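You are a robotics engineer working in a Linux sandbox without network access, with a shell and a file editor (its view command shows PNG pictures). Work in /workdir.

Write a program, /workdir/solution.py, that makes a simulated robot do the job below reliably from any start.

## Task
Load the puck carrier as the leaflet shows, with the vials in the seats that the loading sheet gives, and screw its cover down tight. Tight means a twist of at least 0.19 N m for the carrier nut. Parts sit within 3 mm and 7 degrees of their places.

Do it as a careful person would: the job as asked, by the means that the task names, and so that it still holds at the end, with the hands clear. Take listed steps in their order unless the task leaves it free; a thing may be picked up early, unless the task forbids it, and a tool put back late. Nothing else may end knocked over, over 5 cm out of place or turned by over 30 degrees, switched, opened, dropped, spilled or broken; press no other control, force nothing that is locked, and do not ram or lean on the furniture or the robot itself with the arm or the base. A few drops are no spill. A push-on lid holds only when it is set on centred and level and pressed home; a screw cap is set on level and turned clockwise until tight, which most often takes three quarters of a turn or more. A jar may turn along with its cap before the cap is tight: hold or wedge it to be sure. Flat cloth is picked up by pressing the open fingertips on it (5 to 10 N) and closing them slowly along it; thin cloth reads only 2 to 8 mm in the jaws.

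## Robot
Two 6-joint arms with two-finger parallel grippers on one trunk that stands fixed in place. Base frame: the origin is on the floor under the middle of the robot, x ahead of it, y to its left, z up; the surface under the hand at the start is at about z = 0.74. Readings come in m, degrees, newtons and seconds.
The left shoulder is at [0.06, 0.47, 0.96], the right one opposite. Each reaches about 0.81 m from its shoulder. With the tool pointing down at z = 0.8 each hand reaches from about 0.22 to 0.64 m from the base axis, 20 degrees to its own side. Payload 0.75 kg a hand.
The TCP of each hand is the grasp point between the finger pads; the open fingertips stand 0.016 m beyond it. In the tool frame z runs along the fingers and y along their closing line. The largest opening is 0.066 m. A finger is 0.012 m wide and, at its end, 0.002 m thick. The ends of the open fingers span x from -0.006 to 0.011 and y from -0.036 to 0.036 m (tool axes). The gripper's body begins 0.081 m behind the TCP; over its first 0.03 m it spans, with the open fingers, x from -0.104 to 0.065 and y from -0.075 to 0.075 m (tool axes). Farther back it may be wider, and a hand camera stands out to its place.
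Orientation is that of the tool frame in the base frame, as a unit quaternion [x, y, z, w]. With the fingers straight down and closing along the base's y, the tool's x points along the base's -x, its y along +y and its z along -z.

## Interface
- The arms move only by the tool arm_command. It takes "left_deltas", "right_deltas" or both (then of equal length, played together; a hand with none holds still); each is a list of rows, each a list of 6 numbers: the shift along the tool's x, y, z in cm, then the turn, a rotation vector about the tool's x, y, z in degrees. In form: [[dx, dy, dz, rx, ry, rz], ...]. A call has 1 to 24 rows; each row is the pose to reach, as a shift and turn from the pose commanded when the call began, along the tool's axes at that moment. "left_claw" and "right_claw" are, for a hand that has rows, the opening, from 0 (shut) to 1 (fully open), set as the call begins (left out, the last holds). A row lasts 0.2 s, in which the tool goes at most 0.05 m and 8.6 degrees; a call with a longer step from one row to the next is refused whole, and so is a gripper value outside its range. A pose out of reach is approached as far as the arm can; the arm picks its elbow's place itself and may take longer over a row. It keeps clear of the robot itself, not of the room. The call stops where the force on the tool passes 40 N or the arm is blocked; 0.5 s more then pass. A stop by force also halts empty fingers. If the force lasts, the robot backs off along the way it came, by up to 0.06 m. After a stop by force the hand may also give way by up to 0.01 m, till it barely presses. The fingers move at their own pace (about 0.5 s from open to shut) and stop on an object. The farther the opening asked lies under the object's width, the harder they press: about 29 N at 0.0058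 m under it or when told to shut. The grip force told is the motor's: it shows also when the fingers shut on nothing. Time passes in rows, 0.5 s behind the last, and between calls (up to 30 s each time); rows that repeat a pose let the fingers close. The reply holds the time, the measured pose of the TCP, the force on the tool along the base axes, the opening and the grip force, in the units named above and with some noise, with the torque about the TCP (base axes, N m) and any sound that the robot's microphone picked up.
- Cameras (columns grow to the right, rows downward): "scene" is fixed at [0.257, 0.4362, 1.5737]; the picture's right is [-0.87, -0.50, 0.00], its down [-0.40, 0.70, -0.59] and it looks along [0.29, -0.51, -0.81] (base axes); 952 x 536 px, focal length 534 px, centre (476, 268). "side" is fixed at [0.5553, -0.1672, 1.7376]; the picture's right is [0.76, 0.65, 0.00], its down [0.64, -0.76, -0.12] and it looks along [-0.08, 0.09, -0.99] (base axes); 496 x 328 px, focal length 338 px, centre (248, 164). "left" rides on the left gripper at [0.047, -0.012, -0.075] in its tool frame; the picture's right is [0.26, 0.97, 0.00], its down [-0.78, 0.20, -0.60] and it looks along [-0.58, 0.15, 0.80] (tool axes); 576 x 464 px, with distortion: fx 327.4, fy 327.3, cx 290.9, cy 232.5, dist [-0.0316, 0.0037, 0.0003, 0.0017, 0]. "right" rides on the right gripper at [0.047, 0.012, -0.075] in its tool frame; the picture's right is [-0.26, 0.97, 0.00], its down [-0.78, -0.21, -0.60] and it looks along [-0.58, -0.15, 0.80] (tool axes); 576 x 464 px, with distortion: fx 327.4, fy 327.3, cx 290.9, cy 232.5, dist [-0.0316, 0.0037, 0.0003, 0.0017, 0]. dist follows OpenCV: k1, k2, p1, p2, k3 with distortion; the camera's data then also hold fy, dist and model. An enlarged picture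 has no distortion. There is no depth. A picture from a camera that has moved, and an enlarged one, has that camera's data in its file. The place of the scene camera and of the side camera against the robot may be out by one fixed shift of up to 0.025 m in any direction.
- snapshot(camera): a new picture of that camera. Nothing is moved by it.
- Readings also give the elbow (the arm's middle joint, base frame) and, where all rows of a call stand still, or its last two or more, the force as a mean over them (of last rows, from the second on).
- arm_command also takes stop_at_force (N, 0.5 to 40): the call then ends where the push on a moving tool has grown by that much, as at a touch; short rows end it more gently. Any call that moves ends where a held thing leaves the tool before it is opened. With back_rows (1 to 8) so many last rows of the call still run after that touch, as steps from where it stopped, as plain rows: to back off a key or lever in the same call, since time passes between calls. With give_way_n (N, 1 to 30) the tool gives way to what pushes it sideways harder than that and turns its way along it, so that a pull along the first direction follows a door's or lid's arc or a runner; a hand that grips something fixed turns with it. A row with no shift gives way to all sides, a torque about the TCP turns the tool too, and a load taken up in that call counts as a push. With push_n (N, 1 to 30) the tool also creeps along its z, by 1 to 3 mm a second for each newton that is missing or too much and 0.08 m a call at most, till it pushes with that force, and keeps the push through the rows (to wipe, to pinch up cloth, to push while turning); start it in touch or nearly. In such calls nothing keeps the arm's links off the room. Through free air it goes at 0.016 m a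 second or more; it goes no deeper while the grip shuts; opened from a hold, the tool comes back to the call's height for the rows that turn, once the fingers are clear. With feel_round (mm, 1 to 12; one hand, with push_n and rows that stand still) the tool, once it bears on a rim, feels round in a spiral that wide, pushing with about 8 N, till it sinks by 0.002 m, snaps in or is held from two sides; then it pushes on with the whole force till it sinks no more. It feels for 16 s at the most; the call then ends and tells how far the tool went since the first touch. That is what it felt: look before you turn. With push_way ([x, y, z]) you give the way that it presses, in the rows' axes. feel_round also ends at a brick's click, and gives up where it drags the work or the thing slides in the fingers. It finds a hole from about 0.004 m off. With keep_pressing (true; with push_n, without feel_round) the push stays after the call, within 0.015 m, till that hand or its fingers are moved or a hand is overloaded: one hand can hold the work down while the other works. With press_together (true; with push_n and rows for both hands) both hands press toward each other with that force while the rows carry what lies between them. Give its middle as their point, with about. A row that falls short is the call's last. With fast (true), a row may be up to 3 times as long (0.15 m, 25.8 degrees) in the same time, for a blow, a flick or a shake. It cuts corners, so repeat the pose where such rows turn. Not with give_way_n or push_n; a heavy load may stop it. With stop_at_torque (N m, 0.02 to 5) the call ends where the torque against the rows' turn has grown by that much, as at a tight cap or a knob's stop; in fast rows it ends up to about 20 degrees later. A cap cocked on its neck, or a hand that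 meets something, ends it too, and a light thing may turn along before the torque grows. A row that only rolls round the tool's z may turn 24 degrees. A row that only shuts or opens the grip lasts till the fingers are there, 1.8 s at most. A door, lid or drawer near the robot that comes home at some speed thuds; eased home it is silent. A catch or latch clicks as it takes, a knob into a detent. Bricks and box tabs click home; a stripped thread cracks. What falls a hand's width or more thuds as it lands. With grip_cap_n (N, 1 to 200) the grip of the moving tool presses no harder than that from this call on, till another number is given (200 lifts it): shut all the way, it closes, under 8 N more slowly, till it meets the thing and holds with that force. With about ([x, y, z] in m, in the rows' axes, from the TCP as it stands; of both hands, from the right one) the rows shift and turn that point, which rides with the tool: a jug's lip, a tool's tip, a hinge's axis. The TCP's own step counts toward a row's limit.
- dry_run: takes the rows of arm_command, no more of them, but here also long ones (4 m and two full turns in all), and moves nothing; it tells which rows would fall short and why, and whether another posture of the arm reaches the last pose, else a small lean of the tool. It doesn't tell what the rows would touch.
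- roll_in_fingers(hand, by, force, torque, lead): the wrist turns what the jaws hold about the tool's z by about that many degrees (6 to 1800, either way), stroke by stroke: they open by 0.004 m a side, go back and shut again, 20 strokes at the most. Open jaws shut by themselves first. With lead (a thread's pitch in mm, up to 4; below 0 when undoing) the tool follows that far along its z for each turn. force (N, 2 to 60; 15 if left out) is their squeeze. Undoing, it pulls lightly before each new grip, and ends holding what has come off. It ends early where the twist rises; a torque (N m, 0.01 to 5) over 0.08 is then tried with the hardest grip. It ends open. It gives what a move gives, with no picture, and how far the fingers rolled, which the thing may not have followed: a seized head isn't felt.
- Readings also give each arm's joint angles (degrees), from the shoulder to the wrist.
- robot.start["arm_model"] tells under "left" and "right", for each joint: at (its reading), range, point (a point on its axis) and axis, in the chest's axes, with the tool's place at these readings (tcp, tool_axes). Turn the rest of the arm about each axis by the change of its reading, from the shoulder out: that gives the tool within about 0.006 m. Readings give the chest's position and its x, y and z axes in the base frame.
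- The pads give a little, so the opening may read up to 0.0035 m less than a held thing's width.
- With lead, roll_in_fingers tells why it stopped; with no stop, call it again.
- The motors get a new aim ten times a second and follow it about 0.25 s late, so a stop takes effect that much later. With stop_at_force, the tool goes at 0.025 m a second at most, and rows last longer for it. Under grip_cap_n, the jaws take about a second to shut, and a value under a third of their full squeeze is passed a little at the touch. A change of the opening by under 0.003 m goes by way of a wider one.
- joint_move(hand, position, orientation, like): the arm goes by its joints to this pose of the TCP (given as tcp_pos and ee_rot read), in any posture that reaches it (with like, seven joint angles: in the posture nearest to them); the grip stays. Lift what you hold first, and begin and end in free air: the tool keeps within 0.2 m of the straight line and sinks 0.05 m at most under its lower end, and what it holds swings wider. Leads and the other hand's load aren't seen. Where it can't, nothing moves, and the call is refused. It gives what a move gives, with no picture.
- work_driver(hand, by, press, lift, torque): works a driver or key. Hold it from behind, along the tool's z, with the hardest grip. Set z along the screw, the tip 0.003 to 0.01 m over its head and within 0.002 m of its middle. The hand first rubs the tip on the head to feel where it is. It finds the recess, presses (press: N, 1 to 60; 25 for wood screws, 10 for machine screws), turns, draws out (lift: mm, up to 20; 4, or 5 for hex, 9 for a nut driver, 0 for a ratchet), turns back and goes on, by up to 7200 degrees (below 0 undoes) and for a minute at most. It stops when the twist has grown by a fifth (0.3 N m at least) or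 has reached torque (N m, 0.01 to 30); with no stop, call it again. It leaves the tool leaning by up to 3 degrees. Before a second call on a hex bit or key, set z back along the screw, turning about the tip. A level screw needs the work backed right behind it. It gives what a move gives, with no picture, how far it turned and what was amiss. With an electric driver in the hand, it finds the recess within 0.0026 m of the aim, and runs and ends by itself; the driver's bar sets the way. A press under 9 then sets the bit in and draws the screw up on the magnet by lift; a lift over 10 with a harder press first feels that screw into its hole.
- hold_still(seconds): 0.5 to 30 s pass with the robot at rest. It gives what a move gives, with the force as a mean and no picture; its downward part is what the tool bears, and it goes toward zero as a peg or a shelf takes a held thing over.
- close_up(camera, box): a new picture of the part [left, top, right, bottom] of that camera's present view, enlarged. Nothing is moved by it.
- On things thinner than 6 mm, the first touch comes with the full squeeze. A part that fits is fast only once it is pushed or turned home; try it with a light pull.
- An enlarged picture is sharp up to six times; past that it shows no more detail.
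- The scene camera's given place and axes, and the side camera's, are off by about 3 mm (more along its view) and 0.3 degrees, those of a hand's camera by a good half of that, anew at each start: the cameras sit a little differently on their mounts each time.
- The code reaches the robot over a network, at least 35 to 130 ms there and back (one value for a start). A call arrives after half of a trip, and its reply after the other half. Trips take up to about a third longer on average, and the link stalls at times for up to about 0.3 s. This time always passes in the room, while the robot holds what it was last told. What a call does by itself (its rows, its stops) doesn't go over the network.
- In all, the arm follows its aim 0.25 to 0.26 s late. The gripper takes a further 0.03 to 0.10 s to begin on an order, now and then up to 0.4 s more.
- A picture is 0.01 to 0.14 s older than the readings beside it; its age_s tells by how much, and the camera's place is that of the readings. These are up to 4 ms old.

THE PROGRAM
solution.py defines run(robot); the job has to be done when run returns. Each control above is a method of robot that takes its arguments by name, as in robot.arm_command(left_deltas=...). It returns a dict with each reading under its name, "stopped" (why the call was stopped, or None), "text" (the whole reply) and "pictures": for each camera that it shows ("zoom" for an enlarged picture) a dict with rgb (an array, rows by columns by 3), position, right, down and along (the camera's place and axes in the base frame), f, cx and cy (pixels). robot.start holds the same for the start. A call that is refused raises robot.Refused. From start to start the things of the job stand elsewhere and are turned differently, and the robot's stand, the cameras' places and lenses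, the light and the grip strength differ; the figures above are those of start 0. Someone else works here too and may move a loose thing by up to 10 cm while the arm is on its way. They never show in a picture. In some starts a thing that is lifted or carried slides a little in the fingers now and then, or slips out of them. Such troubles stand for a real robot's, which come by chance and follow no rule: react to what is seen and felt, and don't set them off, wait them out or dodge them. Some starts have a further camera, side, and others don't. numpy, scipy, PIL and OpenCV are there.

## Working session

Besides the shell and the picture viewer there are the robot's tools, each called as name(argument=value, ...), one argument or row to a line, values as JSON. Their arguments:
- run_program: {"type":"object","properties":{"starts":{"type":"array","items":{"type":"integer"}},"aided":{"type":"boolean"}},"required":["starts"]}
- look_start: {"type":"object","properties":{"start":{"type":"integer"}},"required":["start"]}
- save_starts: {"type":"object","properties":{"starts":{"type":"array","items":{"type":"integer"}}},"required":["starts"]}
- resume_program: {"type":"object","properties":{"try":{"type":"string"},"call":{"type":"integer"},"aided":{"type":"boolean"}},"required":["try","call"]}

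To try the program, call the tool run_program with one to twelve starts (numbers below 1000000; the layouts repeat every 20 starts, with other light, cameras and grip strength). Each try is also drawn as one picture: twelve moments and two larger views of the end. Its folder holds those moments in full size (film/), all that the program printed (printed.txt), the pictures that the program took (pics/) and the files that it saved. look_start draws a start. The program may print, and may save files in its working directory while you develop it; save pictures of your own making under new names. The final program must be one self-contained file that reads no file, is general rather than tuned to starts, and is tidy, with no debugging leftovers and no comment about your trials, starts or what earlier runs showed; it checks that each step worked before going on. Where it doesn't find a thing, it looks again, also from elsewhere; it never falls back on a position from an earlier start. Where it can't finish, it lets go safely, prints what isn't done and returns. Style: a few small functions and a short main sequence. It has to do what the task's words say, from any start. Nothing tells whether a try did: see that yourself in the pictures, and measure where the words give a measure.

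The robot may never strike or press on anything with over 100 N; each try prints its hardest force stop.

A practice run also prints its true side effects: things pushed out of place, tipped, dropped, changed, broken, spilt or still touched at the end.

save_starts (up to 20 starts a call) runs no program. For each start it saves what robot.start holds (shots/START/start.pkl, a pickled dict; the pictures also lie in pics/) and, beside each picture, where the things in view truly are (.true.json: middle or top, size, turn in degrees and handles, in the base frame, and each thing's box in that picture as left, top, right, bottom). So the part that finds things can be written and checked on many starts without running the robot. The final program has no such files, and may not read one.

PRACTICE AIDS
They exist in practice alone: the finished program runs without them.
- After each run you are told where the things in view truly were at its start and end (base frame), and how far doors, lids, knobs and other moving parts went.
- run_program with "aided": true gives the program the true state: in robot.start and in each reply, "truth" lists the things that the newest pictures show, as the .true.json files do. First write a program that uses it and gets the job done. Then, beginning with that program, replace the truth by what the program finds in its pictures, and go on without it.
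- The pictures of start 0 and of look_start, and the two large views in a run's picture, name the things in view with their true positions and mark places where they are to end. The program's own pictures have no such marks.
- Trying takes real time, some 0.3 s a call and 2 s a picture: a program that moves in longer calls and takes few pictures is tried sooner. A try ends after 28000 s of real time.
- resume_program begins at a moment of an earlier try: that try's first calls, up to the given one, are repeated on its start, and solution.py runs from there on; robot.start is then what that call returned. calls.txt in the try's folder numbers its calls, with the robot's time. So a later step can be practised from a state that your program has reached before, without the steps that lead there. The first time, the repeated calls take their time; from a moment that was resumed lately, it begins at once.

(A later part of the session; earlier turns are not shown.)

```bash
cd /workdir && sed -n 249,440p runs/038_start88/log.txt | cut -c1-200
```

```text
 239.2  !! DROP
 240.3  claw call#111 20.0 -> 19.6 0.1
 240.3  draw_back right
 240.3   let_go right 70.00
 241.3    claw call#112 26.6 -> 26.3 0.0
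 244.4    steer [0.0 0.0 70.0] left [5.1 3.4 4.0] F [0.1 1.7 -2.0] w 26.3 pl 28 67 32
 245.4    claw call#114 66.0 -> 65.5 0.1
 245.4  retrieve right green vial (vial board,yellow vial,red vial,black vial,blue vial,green vial,purple vial,red vial,yellow vial,blue vial,carrier)
 245.4   find right green vial
 245.4    check_place right green vial 0
 245.4     move right [427.9 -290.1 885.0 86.2 154.2] [395.2 -301.6 887.2 -153.3 175.0] [395.2 -301.6 887.2 -153.3 175.0]
 250.9     locate c108 P26 green vial (120, 180) r=0.32 [466.1 -295.4 744.3 -94.0 0.0] d [10.5 33.7 -1.2 -0.0 0.0 -0.0] 0.4s
 250.9     locate c109 P26 green vial (30, 180) r=0.54 [425.7 -294.4 764.3 140.3 33.9] d [16.2 -6.7 30.4 75.2 -7.2 -105.2] 1.9s
 250.9     locate c110 P26 green vial (120, 180) r=0.66 [438.7 -235.4 739.2 88.5 91.6] d [12.8 2.2 -15.4 0.5 1.6 -0.1] 0.8s
 250.9     study right green vial
 250.9      move right [399.1 -304.8 889.6 -154.2 172.7] [370.9 -247.7 885.0 163.3 155.0] [370.9 -247.7 840.3 163.3 155.0]
 256.9      move right [375.1 -241.7 885.0 164.5 153.9] [416.6 -332.5 885.0 -106.7 155.0] [416.6 -332.5 840.3 -106.7 155.0]
 261.5      move right [410.6 -335.1 885.0 -106.8 155.8] [396.2 -288.8 885.0 -151.7 170.0] [396.2 -288.8 840.3 -151.7 170.0]
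 264.6      locate c111 P27 green vial (100, 180) r=0.00 [436.2 -267.3 745.5 88.5 0.0] d [-0.0 0.0 0.0 0.0 0.0 -0.0] 0.3s
 264.6      locate c112 P27 green vial (30, 180) r=0.37 [468.3 -300.2 741.8 131.7 37.9] d [-7.3 -33.0 -13.5 -22.7 3.5 34.6] 2.4s
 264.6      locate c113 P27 green vial (100, 180) r=0.65 [426.2 -235.0 749.2 87.5 92.1] d [2.7 10.8 64.0 -177.6 -0.0 -3.2] 0.9s
 264.6      locate c114 P28 green vial (100, 180) r=0.20 [421.0 -302.0 742.3 88.5 0.0] d [-35.1 14.3 -3.2 -0.0 0.0 0.0] 0.3s
 264.6      locate c115 P28 green vial (30, 180) r=0.57 [432.1 -292.0 748.1 -130.7 26.8] d [-5.0 3.4 -4.2 -71.2 -1.8 120.5] 0.5s
 264.6      locate c116 P28 green vial (100, 180) r=0.63 [435.1 -241.8 742.9 -97.7 87.5] d [9.1 1.7 57.4 -176.3 -0.3 3.9] 0.8s
 264.6      locate c117 P29 green vial (100, 180) r=0.32 [463.7 -298.0 738.3 88.5 0.0] d [-30.0 -28.3 -7.2 -0.0 -0.0 0.0] 0.4s
 264.6      locate c118 P29 green vial (30, 180) r=0.48 [425.8 -288.8 759.1 160.5 34.6] d [-8.8 9.9 6.6 -37.2 1.5 58.9] 2.6s
 264.6      locate c119 P29 green vial (100, 180) r=0.62 [436.2 -237.0 742.4 89.6 92.0] d [9.5 0.8 62.3 -178.0 -0.1 -3.2] 1.0s
 264.6      locate c120 P27 green vial (30, 0) r=0.65 [426.5 -235.2 748.9 88.6 91.6] d [-9.8 -12.2 0.5 -0.0 -0.0 -0.0] 0.0s
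 264.6      locate c121 P28 green vial (30, 0) r=0.61 [436.5 -237.5 740.0 88.7 91.5] d [-0.9 -2.0 2.3 -0.0 -0.1 0.0] 0.1s
 264.6      locate c122 P29 green vial (30, 0) r=0.61 [436.9 -236.9 741.7 88.6 91.6] d [-2.5 -1.6 1.5 -0.0 -0.0 0.0] 0.0s
 264.6      locate c123 P27 green vial (30, 0) r=0.65 [426.2 -235.0 749.2 87.5 92.1] d [-0.0 -0.0 -0.0 0.0 -0.0 0.0] 0.0s
 264.6      locate c124 P28 green vial (30, 0) r=0.60 [436.2 -237.6 740.2 87.7 91.9] d [8.9 10.2 2.2 0.1 -0.2 0.0] 0.0s
 264.6      locate c125 P29 green vial (30, 0) r=0.61 [436.6 -236.9 742.0 87.5 92.1] d [7.2 10.5 1.4 0.0 -0.0 0.0] 0.0s
 264.6      locate c126 P27 green vial (30, 0) r=0.37 [467.5 -299.9 742.4 131.7 37.9] d [0.3 0.4 0.9 0.0 0.0 -0.0] 0.2s
 264.6      locate c127 P28 green vial (30, 0) r=0.30 [436.1 -310.5 741.8 131.7 37.8] d [10.8 31.3 6.8 0.0 -0.1 0.0] 0.1s
 264.6      locate c128 P29 green vial (30, 0) r=0.36 [426.6 -294.4 751.2 131.7 38.0] d [19.6 28.7 25.6 -0.0 0.1 0.0] 0.2s
 264.6      locate c129 P27 green vial (30, 0) r=0.65 [426.5 -235.2 748.9 88.6 91.6] d [-9.8 -12.2 0.5 -0.0 -0.0 -0.0] 0.0s
 264.6      locate c130 P28 green vial (30, 0) r=0.61 [436.5 -237.5 740.0 88.7 91.5] d [-0.9 -2.0 2.3 -0.0 -0.1 0.0] 0.1s
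 264.6      locate c131 P29 green vial (30, 0) r=0.61 [436.9 -236.9 741.7 88.6 91.6] d [-2.5 -1.6 1.5 -0.0 -0.0 0.0] 0.0s
 264.6      locate c132 P27 green vial (30, 0) r=0.60 [427.4 -235.7 747.0 -98.1 87.8] d [-4.4 -8.3 -5.2 0.4 0.3 0.0] 0.0s
 264.6      locate c133 P28 green vial (30, 0) r=0.64 [435.1 -241.8 742.9 -97.7 87.5] d [0.0 -0.0 0.0 -0.0 0.0 0.0] 0.0s
 264.6      locate c134 P29 green vial (30, 0) r=0.59 [436.2 -237.5 742.1 -98.0 87.8] d [0.6 0.7 -4.4 0.3 0.3 0.0] 0.1s
 264.6      locate c135 P27 green vial (30, 0) r=0.00 [432.1 -292.0 748.1 -130.7 26.8] d [0.0 0.0 0.0 0.0 -0.0 -0.0] 0.1s
 264.6      locate c136 P28 green vial (30, 0) r=0.58 [432.2 -292.0 748.0 -130.7 26.7] d [-0.0 -0.0 -0.1 0.0 -0.0 0.0] 0.0s
 264.6      locate c137 P29 green vial (30, 0) r=0.29 [461.7 -287.5 755.4 -130.7 26.8] d [-23.6 19.4 -4.2 0.0 0.0 -0.0] 0.2s
 264.6      locate c138 P27 green vial (30, 0) r=0.00 [421.0 -302.0 742.3 88.5 0.0] d [0.0 0.0 0.0 -0.0 0.0 -0.0] 0.0s
 264.6      locate c139 P28 green vial (30, 0) r=0.21 [424.3 -294.1 734.4 88.5 0.1] d [7.9 -3.1 -7.8 -0.1 0.0 0.0] 0.1s
 264.6      locate c140 P29 green vial (30, 0) r=0.12 [411.5 -278.1 740.6 88.5 0.0] d [23.6 10.1 -1.6 0.0 0.0 -0.0] 0.1s
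 264.6      locate c141 P27 green vial (30, 0) r=0.65 [426.0 -235.0 749.3 89.5 92.1] d [-6.8 -10.3 -1.6 0.1 0.0 0.0] 0.0s
 264.6      locate c142 P28 green vial (30, 0) r=0.61 [436.1 -237.5 740.2 89.8 91.9] d [2.2 -0.1 0.6 0.2 -0.1 -0.0] 0.1s
 264.6      locate c143 P29 green vial (30, 0) r=0.62 [436.4 -236.9 742.1 89.5 92.0] d [0.4 0.2 -0.1 0.1 0.0 0.0] 0.0s
 264.6      locate c144 P27 green vial (30, 0) r=0.00 [425.8 -288.8 759.1 160.5 34.6] d [0.0 -0.0 0.0 -0.0 0.0 -0.0] 0.1s
 264.6      locate c145 P28 green vial (30, 0) r=0.26 [439.1 -307.5 745.2 160.5 34.6] d [-7.7 11.6 -23.0 -0.0 0.0 0.0] 0.2s
 264.6      locate c146 P29 green vial (30, 0) r=0.47 [425.2 -289.0 760.0 160.5 34.6] d [-0.1 0.5 1.0 0.0 0.0 0.0] 0.2s
 264.6      locate c147 P27 green vial (30, 0) r=0.00 [463.7 -298.0 738.3 88.5 0.0] d [-0.0 0.0 0.0 0.0 -0.0 0.0] 0.0s
 264.6      locate c148 P28 green vial (30, 0) r=0.00 [463.7 -298.0 738.3 88.5 0.0] d [-0.0 0.0 0.0 0.0 -0.0 0.0] 0.1s
 264.6      locate c149 P29 green vial (30, 0) r=0.32 [463.7 -298.0 738.4 88.5 0.1] d [0.1 0.1 0.1 -0.0 -0.1 -0.0] 0.1s
 264.6      STUDY 0.64@92 0.64@92 0.35@38 0.64@92 0.63@87 0.29@27 0.11@0 0.64@92 0.25@35 0.11@0 [436.2 -237.0 742.4 89.6 92.0] (P27,P28,P29)
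 264.6      -> True
 264.6     -> True
 264.6   stand_up right green vial (vial board,yellow vial,red vial,black vial,blue vial,green vial,purple vial,red vial,yellow vial,blue vial,carrier)
 264.6    choose_hold right green vial (vial board,yellow vial,red vial,black vial,blue vial,green vial,purple vial,red vial,yellow vial,blue vial,carrier) -24
 264.6     -> (0.20,180,0)
 264.6    pick_up right green vial 
 264.6     take_hold right green vial  45 True
 264.6      approach right green vial  True
 264.6       move right [398.4 -291.6 885.0 -151.6 168.6] [435.9 -242.1 885.0 -93.5 180.0] [435.9 -242.1 797.3 -93.5 180.0]
 280.6       locate c150 P30 green vial (20, 6) r=0.55 [427.9 -233.4 740.2 105.8 90.7] d [2.3 -8.5 -3.0 0.0 -1.3 -0.1] 0.1s
 280.6       move right [427.6 -238.5 796.0 -93.5 180.0]
 281.8       locate c151 P31 green vial (20, 6) r=0.62 [428.3 -234.6 741.5 -121.5 89.5] d [-1.2 0.5 1.1 0.5 -1.2 0.0] 0.1s
 283.0      claw call#127 28.0 -> 27.8 0.0
 283.0      move right [428.0 -239.6 792.7 -93.9 180.0]
 283.8      settle right [1.5 0.0 10.0] [427.9 -241.1 775.7] 3.16
 284.9       steer [0.4 -0.1 -8.2] left [1.0 1.3 1.7] F [0.2 0.3 1.1] w 27.8 pl 28 67 32
 284.9      settle right [1.5 0.0 10.0] [427.9 -241.1 749.7] 4.16
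 286.5       steer [1.0 1.3 -24.3] left [-0.2 1.4 -8.3] F [-8.0 -7.2 18.1] w 25.7 pl 28 67 32
 287.3      settle right [1.5 0.0 10.0] [427.9 -241.1 742.7] 1.10
 288.6       steer [0.4 1.5 -15.7] left [-1.1 1.6 -15.1] F [-14.3 -10.4 30.2] w 24.3 pl 28 67 32
 289.6      !! Trouble('the fingers missed the green vial')
 289.6  draw_back right
 289.6   let_go right 70.00
 290.6    claw call#134 33.6 -> 31.3 0.1
 293.7    steer [0.0 0.0 70.0] left [-2.4 0.4 2.0] F [-0.1 -0.3 -1.1] w 33.3 pl 26 67 32
 294.7    claw call#136 66.0 -> 66.0 0.0
 294.7  draw_back left
 294.7   let_go left 0.00
 295.5    claw call#137 66.0 -> 65.7 0.1
 296.4    steer [0.0 0.0 0.0] left [0.0 0.0 0.0] F [0.1 0.3 0.0] w 65.7 pl 30 72 41
 297.2    claw call#139 66.0 -> 65.7 0.1
 297.2  retrieve right green vial (vial board,yellow vial,red vial,black vial,blue vial,green vial,purple vial,red vial,yellow vial,blue vial,carrier)
 297.2   find right green vial
 297.2    check_place right green vial 0
 297.2     move right [429.2 -241.4 885.0 -94.3 178.1] [388.9 -287.2 885.0 -150.9 175.0] [388.9 -287.2 851.4 -150.9 175.0]
 300.8     locate c152 P32 green vial (120, 180) r=0.39 [458.0 -297.1 746.8 -121.5 0.0] d [9.4 43.2 1.3 -0.0 0.0 -0.0] 0.5s
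 300.8     locate c153 P32 green vial (30, 180) r=0.54 [431.8 -281.2 745.5 164.9 32.2] d [24.7 12.6 13.5 44.3 -4.8 -61.5] 0.5s
 300.8     locate c154 P32 green vial (120, 180) r=0.63 [434.2 -239.7 745.7 -96.7 87.3] d [6.2 -7.1 4.9 -25.2 -2.6 0.6] 1.1s
 300.8     study right green vial
 300.8      move right [387.5 -280.5 885.0 -151.0 173.7] [365.5 -251.8 885.0 163.2 155.0] [365.5 -251.8 840.3 163.2 155.0]
 306.4      move right [369.0 -251.8 885.0 162.9 153.9] [411.0 -336.6 885.0 -106.8 155.0] [411.0 -336.6 840.3 -106.8 155.0]
 311.3      move right [409.5 -333.8 885.0 -106.1 155.6] [390.7 -292.9 885.0 -151.8 170.0] [390.7 -292.9 840.8 -151.8 170.0]
 314.4      locate c155 P33 green vial (100, 180) r=0.00 [430.7 -271.5 745.5 -96.7 0.0] d [0.0 0.0 0.0 0.0 0.0 -0.0] 0.3s
 314.4      locate c156 P33 green vial (30, 180) r=0.36 [469.6 -300.2 741.6 137.0 37.7] d [38.8 41.9 18.5 76.9 -1.2 -102.4] 2.4s
 314.4      locate c157 P33 green vial (100, 180) r=0.61 [427.8 -235.8 748.1 84.6 91.3] d [3.8 -7.0 -3.1 -2.1 1.3 -0.0] 1.0s
 314.4      locate c158 P34 green vial (100, 180) r=0.20 [418.3 -307.0 748.2 -96.7 0.0] d [36.8 -8.2 2.7 0.0 -0.0 0.0] 0.3s
 314.4      locate c159 P34 green vial (30, 180) r=0.53 [430.8 -292.0 752.5 -131.1 31.0] d [29.5 2.5 25.3 18.5 -3.8 -28.9] 0.5s
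 314.4      locate c160 P34 green vial (100, 180) r=0.62 [434.7 -241.6 743.3 -90.2 87.6] d [8.7 0.5 1.9 -1.6 -2.4 0.2] 1.0s
 314.4      locate c161 P35 green vial (100, 180) r=0.30 [468.0 -298.3 734.6 -96.7 0.0] d [22.3 40.2 -10.9 0.0 0.0 0.0] 0.4s
 314.4      locate c162 P35 green vial (30, 180) r=0.50 [420.6 -293.0 767.6 155.4 37.1] d [22.7 -7.5 39.0 64.9 0.1 -87.6] 2.6s
 314.4      locate c163 P35 green vial (100, 180) r=0.61 [437.7 -236.9 742.3 91.4 93.0] d [9.6 2.9 -3.2 -3.8 3.0 -0.3] 1.0s
 314.4      locate c164 P33 green vial (30, 0) r=0.59 [428.7 -236.3 746.6 -96.7 87.6] d [-1.0 -5.9 -2.7 0.3 0.3 0.0] 0.1s
 314.4      locate c165 P34 green vial (30, 0) r=0.61 [435.1 -241.8 743.2 -96.7 87.3] d [2.6 1.1 1.8 -0.3 -0.1 0.0] 0.0s
 314.4      locate c166 P35 green vial (30, 0) r=0.59 [435.0 -239.6 746.4 -96.7 87.4] d [-0.7 0.7 -0.2 0.1 0.0 -0.0] 0.0s
 314.4      locate c167 P33 green vial (30, 0) r=0.61 [427.8 -235.8 748.1 84.6 91.3] d [0.0 0.0 0.0 -0.0 0.0 -0.0] 0.0s
 314.4      locate c168 P34 green vial (30, 0) r=0.59 [435.5 -238.9 741.8 84.5 91.2] d [6.2 7.9 2.6 -0.0 -0.1 -0.0] 0.0s
 314.4      locate c169 P35 green vial (30, 0) r=0.61 [438.2 -237.0 741.8 84.6 91.3] d [6.3 10.5 0.4 0.0 0.0 -0.0] 0.0s
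 314.4      locate c170 P33 green vial (30, 0) r=0.36 [471.6 -301.2 740.2 137.0 37.8] d [-0.8 -0.8 -2.4 0.1 0.0 -0.0] 0.2s
 314.4      locate c171 P34 green vial (30, 0) r=0.28 [435.8 -312.4 745.4 137.0 37.6] d [10.7 32.6 11.3 -0.0 -0.1 -0.0] 0.1s
 314.4      locate c172 P35 green vial (30, 0) r=0.40 [423.7 -295.8 757.4 137.0 37.8] d [19.3 29.8 33.3 -0.0 0.1 -0.0] 0.2s
 314.4      locate c173 P33 green vial (30, 0) r=0.59 [428.7 -236.3 746.6 -96.7 87.6] d [-1.0 -5.9 -2.7 0.3 0.3 0.0] 0.0s
 314.4      locate c174 P34 green vial (30, 0) r=0.61 [435.1 -241.8 743.2 -96.7 87.3] d [2.6 1.1 1.8 -0.3 -0.1 0.0] 0.0s
 314.4      locate c175 P35 green vial (30, 0) r=0.59 [435.0 -239.6 746.4 -96.7 87.4] d [-0.7 0.7 -0.2 0.1 0.0 -0.0] 0.0s
 314.4      locate c176 P33 green vial (30, 0) r=0.58 [428.2 -236.2 746.8 -89.2 88.0] d [-3.8 -6.9 -4.7 0.4 0.4 0.0] 0.0s
 314.4      locate c177 P34 green vial (30, 0) r=0.62 [434.7 -241.6 743.2 -90.2 87.6] d [0.0 0.0 -0.0 0.0 -0.0 0.0] 0.0s
 314.4      locate c178 P35 green vial (30, 0) r=0.57 [437.8 -237.4 741.7 -89.4 87.9] d [1.4 2.8 -4.5 0.3 0.3 0.0] 0.1s
 314.4      locate c179 P33 green vial (30, 0) r=0.00 [430.8 -292.0 752.5 -131.1 31.0] d [0.0 -0.0 0.0 0.0 0.0 0.0] 0.1s
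 314.4      locate c180 P34 green vial (30, 0) r=0.54 [430.3 -293.2 753.8 -131.1 30.9] d [0.4 0.4 1.7 -0.1 -0.1 0.0] 0.1s
 314.4      locate c181 P35 green vial (30, 0) r=0.26 [421.7 -265.9 753.2 -131.1 31.0] d [-12.0 -24.1 -6.5 0.0 -0.0 -0.0] 0.2s
 314.4      locate c182 P33 green vial (30, 0) r=0.00 [418.3 -307.0 748.2 -96.7 0.0] d [0.0 0.0 -0.0 -0.0 -0.0 -0.0] 0.0s
 314.4      locate c183 P34 green vial (30, 0) r=0.19 [420.9 -301.4 742.7 -96.7 0.0] d [-5.9 1.9 -5.4 0.0 -0.0 -0.0] 0.1s
 314.4      locate c184 P35 green vial (30, 0) r=0.18 [403.3 -281.6 756.5 -96.7 0.0] d [-23.5 -17.9 8.4 0.0 -0.0 0.0] 0.1s
 314.4      locate c185 P33 green vial (30, 0) r=0.64 [427.0 -235.5 749.0 91.4 93.0] d [-6.6 -10.8 -1.1 0.0 0.0 -0.0] 0.0s
 314.4      locate c186 P34 green vial (30, 0) r=0.55 [435.5 -237.2 740.8 91.5 92.9] d [1.5 -2.2 0.5 0.2 -0.1 -0.0] 0.1s
 314.4      locate c187 P35 green vial (30, 0) r=0.61 [438.2 -236.6 741.7 91.3 93.0] d [0.6 0.5 -0.2 0.2 0.0 -0.0] 0.0s
 314.4      locate c188 P33 green vial (30, 0) r=0.00 [420.6 -293.0 767.6 155.4 37.1] d [0.0 0.0 -0.0 0.0 -0.0 0.0] 0.1s
 314.4      locate c189 P34 green vial (30, 0) r=0.25 [438.8 -310.3 749.1 155.4 37.2] d [-7.8 7.2 -29.3 -0.0 0.0 0.0] 0.2s
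 314.4      locate c190 P35 green vial (30, 0) r=0.50 [420.0 -293.3 768.6 155.4 37.1] d [-0.2 0.6 1.0 0.0 -0.0 -0.0] 0.2s
 314.4      locate c191 P33 green vial (30, 0) r=0.00 [468.0 -298.3 734.6 -96.7 0.0] d [-0.0 0.0 -0.0 0.0 0.0 -0.0] 0.0s
 314.4      locate c192 P34 green vial (30, 0) r=0.00 [468.0 -298.3 734.6 -96.7 0.0] d [-0.0 0.0 -0.0 0.0 0.0 -0.0] 0.1s
 314.4      locate c193 P35 green vial (30, 0) r=0.30 [469.2 -297.9 733.3 -96.7 0.1] d [-0.5 1.2 -1.3 0.0 0.1 -0.0] 0.1s
 314.4      STUDY 0.62@87 0.62@91 0.35@38 0.62@87 0.61@88 0.27@31 0.12@0 0.62@93 0.25@37 0.10@0 [437.7 -236.9 742.3 91.4 93.0] (P33,P34,P35)
 314.4      -> True
 314.4     -> True
 314.4   stand_up right green vial (vial board,yellow vial,red vial,black vial,blue vial,green vial,purple vial,red vial,yellow vial,blue vial,carrier)
 314.4    choose_hold right green vial (vial board,yellow vial,red vial,black vial,blue vial,green vial,purple vial,red vial,yellow vial,blue vial,carrier) -24
 314.4     -> (1,0,-20)
 314.4    pick_up right green vial 
 314.4     take_hold right green vial  45 True
 314.4      approach right green vial  True
 314.4       move right [391.7 -296.6 885.0 -152.2 168.5] [435.8 -274.6 885.0 87.1 160.0] [435.8 -274.6 796.7 87.1 160.0]
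 333.7       locate c194 P36 green vial (20, 6) r=0.59 [429.7 -239.5 743.4 99.1 91.7] d [-1.2 -7.9 3.0 0.6 -1.3 -0.1] 0.1s
 333.7       move right [427.4 -277.2 798.7 86.5 160.0]
 334.7       locate c195 P37 green vial (20, 6) r=0.59 [431.2 -240.3 742.6 93.3 93.0] d [0.8 1.5 0.8 1.2 1.3 0.0] 0.1s
 335.9      claw call#153 28.0 -> 27.8 0.1
 335.9      move right [428.1 -278.0 792.0 85.4 160.0]
 336.7      settle right [1.5 0.0 10.0] [428.5 -273.2 776.1] 3.16
 337.6       steer [0.7 0.9 -5.7] left [-0.5 0.5 -0.2] F [-2.5 -0.2 0.5] w 27.8 pl 26 67 32
 337.6      settle right [1.5 0.0 10.0] [428.5 -273.2 750.1] 4.16
 339.2       steer [-0.5 0.5 -26.2] left [-4.0 -0.1 -9.1] F [-8.6 -8.0 21.7] w 25.3 pl 26 67 32
 340.0      settle right [1.5 0.0 10.0] [428.5 -273.2 743.1] 1.10
 341.5       TEXT arm_command stopped in row 3 (right hand): the force on the tool passed its limit at 42 N (the readings are from after the stop); the commanded pose is now the measured one ['stopped
 341.5       !! Trouble('a move broke off: stopped in row 3 (right hand): the force on the tool passed its limit at 42 N (the readings are from after the stop); the commanded pose is now the measured 
 341.5  draw_back right
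 341.5   let_go right 70.00
 342.6    claw call#159 32.9 -> 32.5 0.0
 345.6    steer [0.0 0.0 70.0] left [2.1 -0.7 -0.1] F [0.4 0.7 -2.1] w 32.5 pl 24 67 34
 346.6    claw call#161 66.0 -> 66.0 0.1
 346.6  draw_back left
 346.6   let_go left 0.00
 347.5    claw call#162 66.0 -> 65.7 0.0
 348.3    steer [0.0 0.0 0.0] left [0.0 0.0 0.0] F [0.2 -0.8 -0.1] w 65.7 pl 30 72 41
 349.1    claw call#164 66.0 -> 65.7 0.1
 349.1  retrieve right green vial (vial board,yellow vial,red vial,black vial,blue vial,green vial,purple vial,red vial,yellow vial,blue vial,carrier)
 349.1   find right green vial
 349.1    check_place right green vial 0
 349.1     move right [432.6 -278.1 885.0 85.2 159.8] [391.1 -292.3 885.0 -151.8 175.0] [391.1 -292.3 850.6 -151.8 175.0]
 355.6     locate c196 P38 green vial (120, 180) r=0.32 [455.2 -298.5 750.2 93.3 0.0] d [-27.8 -25.1 4.7 0.0 -0.0 -0.0] 0.7s
 355.6     locate c197 P38 green vial (30, 180) r=0.52 [425.1 -287.8 761.3 161.5 31.5] d [-4.8 4.3 12.0 -32.8 -1.0 57.0] 3.3s
 355.6     locate c198 P38 green vial (120, 180) r=0.65 [436.6 -236.7 741.2 87.7 91.4] d [10.7 -10.0 66.9 -172.5 0.1 -2.1] 1.5s
 355.6     study right green vial
 355.6      move right [398.8 -293.7 885.0 -152.3 171.6] [369.0 -249.1 885.0 163.3 155.0] [369.0 -249.1 840.3 163.3 155.0]
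 364.3      move right [364.3 -249.0 885.0 163.3 154.4] [414.6 -333.9 885.0 -106.7 155.0] [414.6 -333.9 840.3 -106.7 155.0]
 369.3      move right [410.8 -332.4 885.0 -105.8 155.6] [394.2 -290.2 885.0 -151.7 170.0] [394.2 -290.2 840.3 -151.7 170.0]
 372.8      locate c199 P39 green vial (100, 180) r=0.00 [434.2 -268.7 745.5 87.7 0.0] d [0.0 0.0 0.0 0.0 0.0 0.0] 0.4s
 372.8      locate c200 P39 green vial (30, 180) r=0.28 [467.5 -294.2 747.1 153.1 40.8] d [-3.9 -34.3 -4.7 -35.9 7.0 51.3] 3.1s
 372.8      locate c201 P39 green vial (100, 180) r=0.60 [429.3 -236.8 746.8 -103.5 87.4] d [5.1 6.3 63.6 -173.7 -0.6 3.9] 1.2s
 372.8      locate c202 P40 green vial (100, 180) r=0.23 [424.1 -293.9 735.4 87.7 0.0] d [-25.6 9.1 -10.1 -0.0 0.0 0.0] 0.4s
 372.8      locate c203 P40 green vial (30, 180) r=0.55 [432.6 -290.9 748.5 -138.1 27.5] d [-3.2 0.7 -2.4 -70.5 -5.1 115.1] 0.6s
 372.8      locate c204 P40 green vial (100, 180) r=0.63 [434.7 -242.0 744.1 -93.5 87.7] d [7.8 0.6 58.6 -177.4 0.0 3.5] 1.1s
 372.8      locate c205 P41 green vial (100, 180) r=0.33 [464.9 -297.9 736.6 87.7 0.0] d [-28.0 -31.8 -8.9 -0.0 -0.0 -0.0] 0.5s
 372.8      locate c206 P41 green vial (30, 180) r=0.51 [425.0 -288.9 759.4 159.7 35.4] d [-8.0 8.4 7.5 -37.4 2.4 58.6] 3.2s
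 372.8      locate c207 P41 green vial (100, 180) r=0.62 [436.2 -237.7 742.4 91.9 90.7] d [9.5 -0.8 63.0 -177.6 -0.1 -1.0] 1.3s
 372.8      locate c208 P39 green vial (30, 0) r=0.61 [427.6 -236.1 748.4 87.6 91.4] d [-7.1 -9.0 -0.2 0.1 0.1 0.0] 0.1s
```

```bash
cd /workdir && cat w/src/00_head.py w/src/10_geometry.py w/src/20_things.py w/src/40_hand.py
```

```text
"""Load the puck carrier: pucks, vials, cover and nut, in the leaflet's order.

Lengths are in millimetres and angles in degrees. Each part is located by fitting its edges to a
picture. The hand that works measures both the part it holds and that part's place with its own
camera, so the errors of its motor readings cancel.
"""
import itertools
from collections import Counter
from contextlib import suppress
from copy import copy

import cv2
import numpy as np
from numpy.linalg import inv, norm
from scipy.spatial.transform import Rotation

# ---------------------------------------------------------------- poses

UP = np.array([0.0, 0.0, 1.0])


def turn(axis, degrees):
    return Rotation.from_euler(axis, degrees, degrees=True).as_matrix()


def pose(place=(0, 0, 0), axes=np.eye(3)):
    result = np.eye(4)
    result[:3, :3], result[:3, 3] = axes, place
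    return result


def flat(x, y, z, yaw=0.0):
    return pose((x, y, z), turn("z", yaw))


def raised(frame, height):
    return pose(UP * height) @ frame


def apply(frame, points):
    return np.asarray(points, float) @ frame[:3, :3].T + frame[:3, 3]


def unit(vectors):
    return vectors / (norm(vectors, axis=-1, keepdims=True) + 1e-12)


def wrap(degrees):
    return (degrees + 180) % 360 - 180


def yaw_of(frame):
    return np.degrees(np.arctan2(frame[1, 0], frame[0, 0]))


def tilt_of(frame):
    return np.degrees(np.arccos(np.clip(frame[2, 2], -1, 1)))


def toppled(frame):
    return tilt_of(frame) > 15


def lying(frame):
    return 15 < tilt_of(frame) < 165


def nudge(step):
    """The pose for a shift and a rotation vector in degrees."""
    return pose(step[:3], cv2.Rodrigues(np.radians(np.asarray(step[3:], float)))[0])


def step_of(frame):
    return np.r_[frame[:3, 3], Rotation.from_matrix(frame[:3, :3]).as_rotvec(degrees=True)]


# ---------------------------------------------------------------- the parts' shapes

TABLE = 740.0
WELL_X, PIN_X = 45.0, 75.5
WELL_FLOOR, DECK, POST_TOP, PIN_TOP, STUD_TOP = 10.0, 16.0, 58.0, 70.0, 76.3
PUCK_TOP, SEAT_FLOOR = 22.0, 6.0
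VIAL_TOP, COVER_TOP, NUT_TOP, BOARD_TOP = 40.0, 8.0, 16.0, 12.0
SEATS = [apply(flat(0, 0, 0, 36 + 72 * k), (21, 0, 0))[:2] for k in range(5)]
WELLS = {"orange": flat(-WELL_X, 0, WELL_FLOOR, 180), "teal": flat(WELL_X, 0, WELL_FLOOR)}
DIAGRAMS = [flat(45, -63.5, BOARD_TOP), flat(-45, -63.5, BOARD_TOP, 180)]
SLOTS = [flat(x, y, 3) for y in (35, 85) for x in range(-76, 77, 38)]


def line(start, end, count, facing=UP):
    """Edge samples: each row holds a point, the edge's direction and the side it is seen from."""
    start, end = np.array(start, float), np.array(end, float)
    points = start + (end - start) * (np.arange(count)[:, None] + 0.5) / count
    return np.c_[points, np.tile(np.r_[unit(end - start), facing], (count, 1))]


def arc(centre, radius, count, first=0, last=360, side=0):
    """A level arc that is seen from above or, with side 1 or -1, from its outside or inside."""
    angles = np.radians(first + (last - first) * (np.arange(count) + 0.5) / count)
    out = np.c_[np.cos(angles), np.sin(angles), np.zeros(count)]
    return np.c_[out * radius + centre, np.cross(UP, out), out * side + UP * (not side)]


def rectangle(half_x, half_y, z, corner, side=0):
    """The straight stretches of a rectangle with round corners."""
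    edges = []
    for yaw, (out, half) in zip((0, 90, 180, 270), [(half_x, half_y), (half_y, half_x)] * 2):
        stretch = line((out, corner - half, z), (out, half - corner, z), int(half / 2), (side, 0, not side))
        edges.append(carried(flat(0, 0, 0, yaw), stretch))
    return np.vstack(edges)


def carried(frame, edges):
    return np.c_[apply(frame, edges[:, :3]), edges[:, 3:6] @ frame[:3, :3].T, edges[:, 6:] @ frame[:3, :3].T]


class Thing:
    """A rigid part, with its origin in the middle of its foot.

    Rods and bulk are upright cylinders (x, y, radius, bottom, top) that hide what lies behind
    them; the flanks of rods also count as edges. Spots are points of known colour. Face is the
    height of most edges, and faint the contrast at which an edge counts half. The fingers span its
    width at the height of its waist. After a fall it rests at one of its tilts.
    """

    def __init__(self, name, edges, face, rods=(), bulk=(), spots=(), faint=0.08, width=0, waist=0, tilts=(0,)):
        self.name, self.edges, self.face, self.faint = name, np.vstack(edges), face, faint
        self.rods, self.bulk, self.spots = list(rods), list(bulk), list(spots)
        self.width, self.waist, self.tilts = width, UP * waist, tilts
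        self.radius = norm(self.edges[:, :2], axis=1).max()
        self.round = np.allclose((self.edges[:, :2] * self.edges[:, 3:5]).sum(1), 0)
        self.slim = self.face > 3 * self.radius
        self.fading = 0.25  # the share of its spots that may fail to show their colour
        self.lost, self.twins = False, []  # twins are things that it could be taken for
        self.depot = None  # where it can be set down
        self.tried = []  # holds that have been tried since it was last gripped
        self.parent, self.local, self.children = None, np.eye(4), []

    @property
    def pose(self):
        return self.parent.pose @ self.local if self.parent else self.local

    @pose.setter
    def pose(self, frame):
        self.local = inv(self.parent.pose) @ frame if self.parent else frame

    @property
    def crown(self):
        """A level frame in the middle of its face."""
        return pose(apply(self.pose, UP * self.face))

    def attach(self, parent, local=None):
        """Make it ride on another thing or a hand, or stand by itself if parent is None."""
        frame = self.pose
        if self.parent:
            self.parent.children.remove(self)
        if parent:
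            parent.children.append(self)
        self.parent = parent
        self.pose = frame if local is None else parent.pose @ local

    def root(self):
        return self.parent.root() if isinstance(self.parent, Thing) else self

    def family(self):
        return [self] + [member for child in self.children for member in child.family()]


def make_carrier():
    edges = [rectangle(92, 44, DECK, 6), arc((0, 0, POST_TOP), 7, 20), arc((0, 0, STUD_TOP), 1.9, 10)]
    rods = [(0, 0, 7, DECK, POST_TOP), (0, 0, 3, POST_TOP, STUD_TOP - 1)]
    spots = []
    for colour, well in WELLS.items():
        x, pin = well[0, 3], np.sign(well[0, 3]) * PIN_X
        edges += [arc((x, 0, DECK), 35, 60), arc((pin, 0, PIN_TOP), 1.3, 8),
                  line((x - 20, -37.2, 16.7), (x + 20, -37.2, 16.7), 14),
                  line((x - 20, -44, 2.5), (x + 20, -44, 2.5), 14, (0, -1, 0))]
        for end in (x - 20, x + 20):
            edges += [line((end, -37.2, 16.7), (end, -44, 16.7), 3),
                      line((end, -44, 4), (end, -44, DECK), 4, (0, -1, 0))]
        rods.append((pin, 0, 2.5, DECK, PIN_TOP - 1))
        spots += [((x + along, -41, 16.7), colour) for along in (-14, -7, 0, 7, 14)]
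    return Thing("carrier", edges, DECK, rods, spots=spots, width=14)


def make_puck(colour):
    edges = [arc((*seat, PUCK_TOP), 6.25, 24) for seat in SEATS]
    for z, side in ((PUCK_TOP, 0), (0.5, 1)):
        edges += [arc((0, 0, z), 33.3, (last - first) // 4, first, last, side)
                  for first, last in ((6, 59), (121, 239), (301, 354))]
        edges += [line((-16, s * 28.85, z), (16, s * 28.85, z), 14, (0, s * side, not side)) for s in (1, -1)]
    edges += [line((27.2, y, PUCK_TOP), (33, y, PUCK_TOP), 5) for y in (3.3, -3.3)]
    edges.append(line((27.2, -3.3, PUCK_TOP), (27.2, 3.3, PUCK_TOP), 5))
    spots = [((*(-seat * scale), PUCK_TOP), colour) for seat in SEATS for scale in (0.4, 1.1)]
    bulk = [(0, 0, 28.4, 1, PUCK_TOP)] + [(x, y, 19, 1, PUCK_TOP) for x in (-10, 9) for y in (-9, 9)]
    return Thing(f"{colour} puck", edges, PUCK_TOP, bulk=bulk, spots=spots, width=58, waist=PUCK_TOP - 6)


def make_vial(colour):
    edges = [arc((0, 0, VIAL_TOP - 0.3), 5.8, 24, side=-1), arc((0, 0, 23), 6, 24, side=1),
             arc((0, 0, 0.5), 5.4, 24, side=1)]
    spots = [((x, y, VIAL_TOP), colour) for x, y in ((2, 0), (-1, 2), (-1, -2))]
    rods = [(0, 0, 5.7, 1, 22), (0, 0, 6, 23, 39)]
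    return Thing(f"{colour} vial", edges, VIAL_TOP - 8, rods, spots=spots, width=12, waist=VIAL_TOP - 7,
                 tilts=(0, 35, 90))


def make_board():
    edges = [rectangle(105, 110, BOARD_TOP, 12), carried(flat(0, -57.5, 0), rectangle(95, 42.5, BOARD_TOP, 0))]
    edges += [arc((*slot[:2, 3], BOARD_TOP), 6.5, 16) for slot in SLOTS]
    for diagram in DIAGRAMS:
        edges += [arc(diagram[:3, 3], radius, 32) for radius in (30.5, 33.5)]
        edges += [arc(apply(diagram, (*seat, 0)), 8, 16) for seat in SEATS]
    return Thing("vial board", edges, BOARD_TOP, bulk=[(*slot[:2, 3], 20, 0, BOARD_TOP) for slot in SLOTS])


def make_cover():
    edges = [rectangle(87, 28, COVER_TOP, 6), rectangle(87, 28, 0, 6, side=1)]
    for x, radius in ((-PIN_X, 3.3), (0, 4), (PIN_X, 3.3)):
        edges += [arc((x, 0, z), radius, 16) for z in (0, COVER_TOP)]
    return Thing("cover", edges, COVER_TOP, faint=0.03, width=56, waist=COVER_TOP / 2)


def make_nut():
    below = [arc((0, 0, 0), 3.6, 32), arc((0, 0, 0), 7, 12), arc((0, 0, -5), 7, 32), arc((0, 0, -5.2), 11.8, 48)]
    edges = [arc((0, 0, NUT_TOP - 0.2), 11.8, 48), arc((0, 0, NUT_TOP), 3.7, 24), arc((0, 0, 0.2), 7, 20, side=1),
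             arc((0, 0, 5.5), 12.3, 32, side=1), arc((0, 0, NUT_TOP - 0.5), 12.3, 32, side=1),
             carried(pose(axes=turn("x", 180)), np.vstack(below))]
    rods = [(0, 0, 12.3, 5.8, NUT_TOP - 0.7), (0, 0, 7, 0.2, 5.3)]
    return Thing("nut", edges, NUT_TOP, rods, faint=0.05, width=25, waist=NUT_TOP - 7, tilts=(0, 45, 90, 180))


def make_fingers(opening):
    corners = [((8.4, 2.9, 15), (14.6, 15.5, -15)), ((8.4, -0.1, 15), (-1, -0.1, 15)),
               ((-1, -0.1, 15), (-18.7, 4.7, -35)), ((2.3, 1.9, -2.5), (-9.4, 5, -35))]
    edges = [line(*[(x, side * (y + opening / 2), z) for x, y, z in ends], 24, -UP)
             for ends in corners for side in (1, -1)]
    return Thing("fingers", edges, 0, faint=0.2)


def finger_gap(points, opening):
    """About how far points, given in the tool's frame, lie outside the fingers."""
    x, out, back = points[..., 0], np.abs(points[..., 1]) - opening / 2, 15.5 - points[..., 2]
    wedge = np.max([-back, back - 85, x - 7.6 - 0.24 * back, -1 - 0.35 * back - x], axis=0)
    knuckle = np.hypot(x - 16, back - 68) - 13
    across = np.maximum(0.1 * back - out, out - np.minimum(1.8 + 0.43 * back, 28))
    return np.maximum(np.minimum(wedge, knuckle), across)


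# ---------------------------------------------------------------- the arms

SHOULDERS = {"left": np.array([60.0, 470.0, 960.0]), "right": np.array([60.0, -470.0, 960.0])}
UPPER_ARM, FOREARM, WRIST_TO_TCP = np.array([59.55, 0.0, 300.0]), 300.0, 200.0
LOWEST_ELBOW = turn("y", 70) @ UPPER_ARM
EASY_REACH = 640.0
PLAY = np.array([0.3, 0.72, 0.41, 0.11, 0.13, 0.18])  # about how far friction lets each joint trail its aim
PINCH = np.array([1.5, 0.0, 10.0])  # where the pads bear, in the tool's frame
WIDE_OPEN = 66.0
TRAVEL_HEIGHT = TABLE + 145


class Trouble(Exception):
    """A step did not work."""


def tool_at(shoulder, joints):
    upper = turn("ZY", joints[:2])
    lower = upper @ turn("Y", joints[2])
    tool = lower @ turn("ZYZ", joints[3:])
    return pose(shoulder + upper @ UPPER_ARM + lower[:, 2] * FOREARM + tool[:, 2] * WRIST_TO_TCP, tool)


def joint_rates(shoulder, joints):
    """How the tool shifts and turns, in its own axes, for each degree of each joint."""
    back = inv(tool_at(shoulder, joints))
    return np.array([step_of(back @ tool_at(shoulder, joints + step / 100)) * 100 for step in np.eye(6)]).T


def grasp(point, heading, lean):
    """The tool's pose that pinches a point from above, the fingers leaning towards the heading."""
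    return pose(point, turn("ZY", (heading, 180 - lean))) @ pose(-PINCH)


def backed(tool, distance):
    """The tool drawn back so that its camera keeps the pinched point in view."""
    return tool @ pose((distance / 3, 0, -distance))


class Hand:
    """An arm with its gripper and camera. Its pose is the reading, set right by what it has seen."""

    def __init__(self, robot, side):
        self.robot, self.side, self.shoulder = robot, side, SHOULDERS[side]
        self.other, self.children = None, []
        self.skew = np.eye(4)  # the true tool against the read one, before the wrist's roll
        self.play, self.trail = PLAY, np.zeros(6)  # trail is where each joint's aim lies within its play
        self.note(robot.start)
        self.mount = inv(self.read) @ camera_pose(robot.start["pictures"][side])

    def note(self, reply):
        axes = Rotation.from_quat(reply[f"{self.side}_ee_rot"]).as_matrix()
        self.read = pose(np.array(reply[f"{self.side}_tcp_pos"]) * 1000, axes)
        self.opening = reply[f"{self.side}_gripper_width"] * 1000
        self.force = norm(reply[f"{self.side}_wrist_force"])
        signs = (-1, 1, 1, -1, 1, -1) if self.side == "left" else 1
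        self.joints = np.delete(reply[f"{self.side}_joint angles"], 2) * signs
        return reply

    @property
    def pose(self):
        roll = nudge((0, 0, 0, 0, 0, self.joints[5]))
        return self.read @ roll.T @ self.skew @ roll

    def as_read(self, tool):
        """What the motors would read with the tool at a pose."""
        roll = flat(0, 0, 0, self.joints[5] + self.swing(self.pose) - self.swing(tool))
        return tool @ roll.T @ inv(self.skew) @ roll

    def level(self, seen):
        """Learn the tool's skew from a thing that was seen tilted but stands level; give its pose."""
        righting = Rotation.align_vectors([UP], [seen[:3, 2]])[0].as_matrix()
        before, roll = self.pose, flat(0, 0, 0, self.joints[5])
        self.skew = roll @ inv(self.read) @ pose(before[:3, 3], righting @ before[:3, :3]) @ roll.T
        return self.pose @ inv(before) @ seen

    def bearing(self, frame):
        x, y, _ = frame[:3, 3] - self.shoulder
        return np.degrees(np.arctan2(y, x))

    def swing(self, tool):
        """How far a pose of the tool is turned from the arm's own direction."""
        return wrap(yaw_of(tool) + 180 - self.bearing(tool))

    def spare_reach(self, tool):
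        x, y, z = apply(self.as_read(tool), -UP * WRIST_TO_TCP) - self.shoulder
        return FOREARM - 12 - norm((np.hypot(x, y), 0, z) - LOWEST_ELBOW)

    def within_reach(self, tool):
        inward = turn("z", self.bearing(tool @ pose(-UP * WRIST_TO_TCP)))[:, 0]
        return pose(inward * 1.2 * min(self.spare_reach(tool), 0)) @ tool

    def wrist_bend(self, tool):
        """How far a pose of the tool is bent down from the forearm; near zero the wrist may flip over."""
        wrist = tool @ pose(-UP * WRIST_TO_TCP)
        into = turn("z", -self.bearing(wrist))
        (x, _, z), (ahead, _, up) = into @ (wrist[:3, 3] - self.shoulder), into @ tool[:3, 2]
        return np.degrees(np.arctan2(z, x) - np.arccos(min(np.hypot(x, z) / 2 / FOREARM, 1)) - np.arctan2(up, ahead))

    def or_nearer(self, frame):
        """This hand or, for a place beyond its easy reach, whichever is nearer."""
        return min(self, self.other, key=lambda hand: max(norm(frame[:2, 3] - hand.shoulder[:2]), EASY_REACH))

    def spans(self, thing):
        return -3.5 < self.opening - thing.width < 1.5

    def picture(self, around=None, radius=None):
        """A picture of the whole view, or an enlarged one of a radius round a frame."""
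        if around is None:
            return Picture(self.robot.snapshot(camera=self.side)["pictures"][self.side], (self, self.other))
        whole = Picture(self.robot.start["pictures"][self.side], (self,))
        reply = self.robot.close_up(camera=self.side, box=whole.box(around, radius))
        return Picture(reply["pictures"]["zoom"], (self, self.other))

    def send(self, steps, **options):
        """Play steps, each a shift and a turn from the present aim, in the tool's axes."""
        begun = np.eye(4)
        for first in range(0, len(steps), 24):
            frames = [nudge(step) for step in steps[first:first + 24]]
            rows = [(step_of(inv(begun) @ frame) / (10, 10, 10, 1, 1, 1)).tolist() for frame in frames]
            reply = self.note(self.robot.arm_command(**{f"{self.side}_deltas": rows}, **options))
            if reply["stopped"] and "stop_at_torque" not in options:
                raise Trouble(f"a move broke off: {reply['stopped']}")
            begun = frames[-1]
        return reply

    def grip(self, opening):
        self.send([np.zeros(6)], **{f"{self.side}_claw": float(min(opening / WIDE_OPEN, 1))})

    def move(self, *goals, pace=23):
        """Go through poses of the tool on straight lines, at so many millimetres a row."""
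        frames = [np.eye(4)]
        for goal in goals:
            leg = step_of(inv(frames[-1]) @ inv(self.read) @ self.as_read(goal))
            count = int(max(norm(leg[:3]) / pace, norm(leg[3:]) / 6)) + 1
            frames += [frames[-1] @ nudge(leg * (k + 1) / count) for k in range(count)]
        rates = joint_rates(self.shoulder, self.joints)
        trail = np.clip(self.trail + 3 * np.linalg.solve(rates, leg), -self.play, self.play)
        frames[-1] = frames[-1] @ nudge(rates @ (trail - self.trail))
        self.trail = trail
        self.send([step_of(frame) for frame in frames[1:]])

    def travel(self, goal):
        """Go to a pose, over the tops of all parts unless it is close by; the other hand makes way."""
        if norm(goal[:2, 3] - self.other.pose[:2, 3]) < 130:
            self.other.park()
        for _ in range(2):
            ends = (self.pose, goal) if norm(goal[:2, 3] - self.pose[:2, 3]) > 15 else ()
            tops = [raised(end, max(TRAVEL_HEIGHT - end[2, 3], 0)) for end in ends]
            if abs(self.swing(goal) - self.swing(self.pose)) > 130:
                halfway = flat(*(self.pose + goal)[:2, 3] / 2, TRAVEL_HEIGHT)
                tops.insert(1, grasp(halfway[:3, 3], self.bearing(halfway), 10))
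            self.move(*map(self.within_reach, tops), goal)
            for _ in range(2):
                if norm(goal[:3, 3] - self.pose[:3, 3]) < 30:
                    return
                self.send(np.zeros((5, 6)))
        raise Trouble(f"the {self.side} arm does not get where it is sent")

    def park(self):
        place = flat(280, 0.55 * self.shoulder[1], TRAVEL_HEIGHT + 40)
        if norm(place[:3, 3] - self.pose[:3, 3]) > 40:
            self.travel(grasp(place[:3, 3], self.bearing(place), 15))

    def steer(self, point, target, pace=6):
        """Take a point of the tool straight to a target by shifts alone, making up for joint play.

        Turns are carried out in coarse lumps, so they would spoil fine moves. Gives the way left.
        """
        rates = joint_rates(self.shoulder, self.joints)
        per_shift = inv(rates)[:, :3]
        at_point = rates[:3] + np.cross(np.radians(rates[3:].T), point).T
        way = (target - apply(self.pose, point)) @ self.read[:3, :3]
        count = int(norm(way) / pace) + 1
        shift, gone, steps, before = np.zeros(3), np.zeros(6), [], self.read
        for k in range(count):
            shift = shift + way / count
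            for _ in range(300):
                aims = self.trail + per_shift @ shift
                reached = np.clip(gone, aims - self.play, aims + self.play)
                shift = shift + 0.3 * (way * (k + 1) / count - at_point @ reached)
            gone = reached
            steps.append(np.r_[shift, 0, 0, 0])
        self.send(steps)
        self.learn_play(aims, gone, np.linalg.solve(rates, step_of(inv(before) @ self.read)))
        return target - apply(self.pose, point)

    def learn_play(self, aims, expected, moved):
        """Update play and trail from how far the joints went; one that reverses crosses all its play."""
        crossed = (np.sign(expected) * self.trail < -0.7 * self.play) & (abs(expected) < 1) & (self.force < 7)
        excess = np.clip(np.sign(expected) * (moved - expected), -0.15, 0.4)
        self.play = np.clip(self.play - 0.15 * crossed * excess, 0.6 * PLAY, 1.15 * PLAY)
        self.trail = np.clip(np.where(abs(moved) > 0.25, 10 * moved, aims - moved), -self.play, self.play)

    def settle(self, point, target, within):
        """Steer until the point is within a distance of the upright line through the target."""
        for _ in range(8):
            way = target - apply(self.pose, point)
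            if norm(way[:2]) < within and abs(way[2]) < max(within, 1.5):
                return
            left = self.steer(point, target - UP * way[2] * (0 < way[2] < 1.5))
            if self.force > 11 and norm(left) > min(5, 0.7 * norm(way)):
                return self.relax(left)

    def relax(self, left):
        """Take back the part of a way that the hand could not go, so that it stops pressing."""
        back = np.r_[-left @ self.read[:3, :3], 0, 0, 0]
        self.send(np.linspace(0, back, int(norm(left) / 15) + 2)[1:])

    def roll(self, degrees, pace, sink=0.0, **options):
        """Roll the wrist, clockwise as seen from above, at so many degrees a row."""
        steps = np.linspace(0, (0, 0, sink, 0, 0, degrees), int(abs(degrees) / pace) + 2)
        return self.send(steps[1:], **options)

    def push(self, point, target, pace=3):
        """Steer towards a target that the point may not get to, then take the strain off the arm."""
        left = self.steer(point, target, pace)
        if norm(left) > 2:
            self.relax(left)
```

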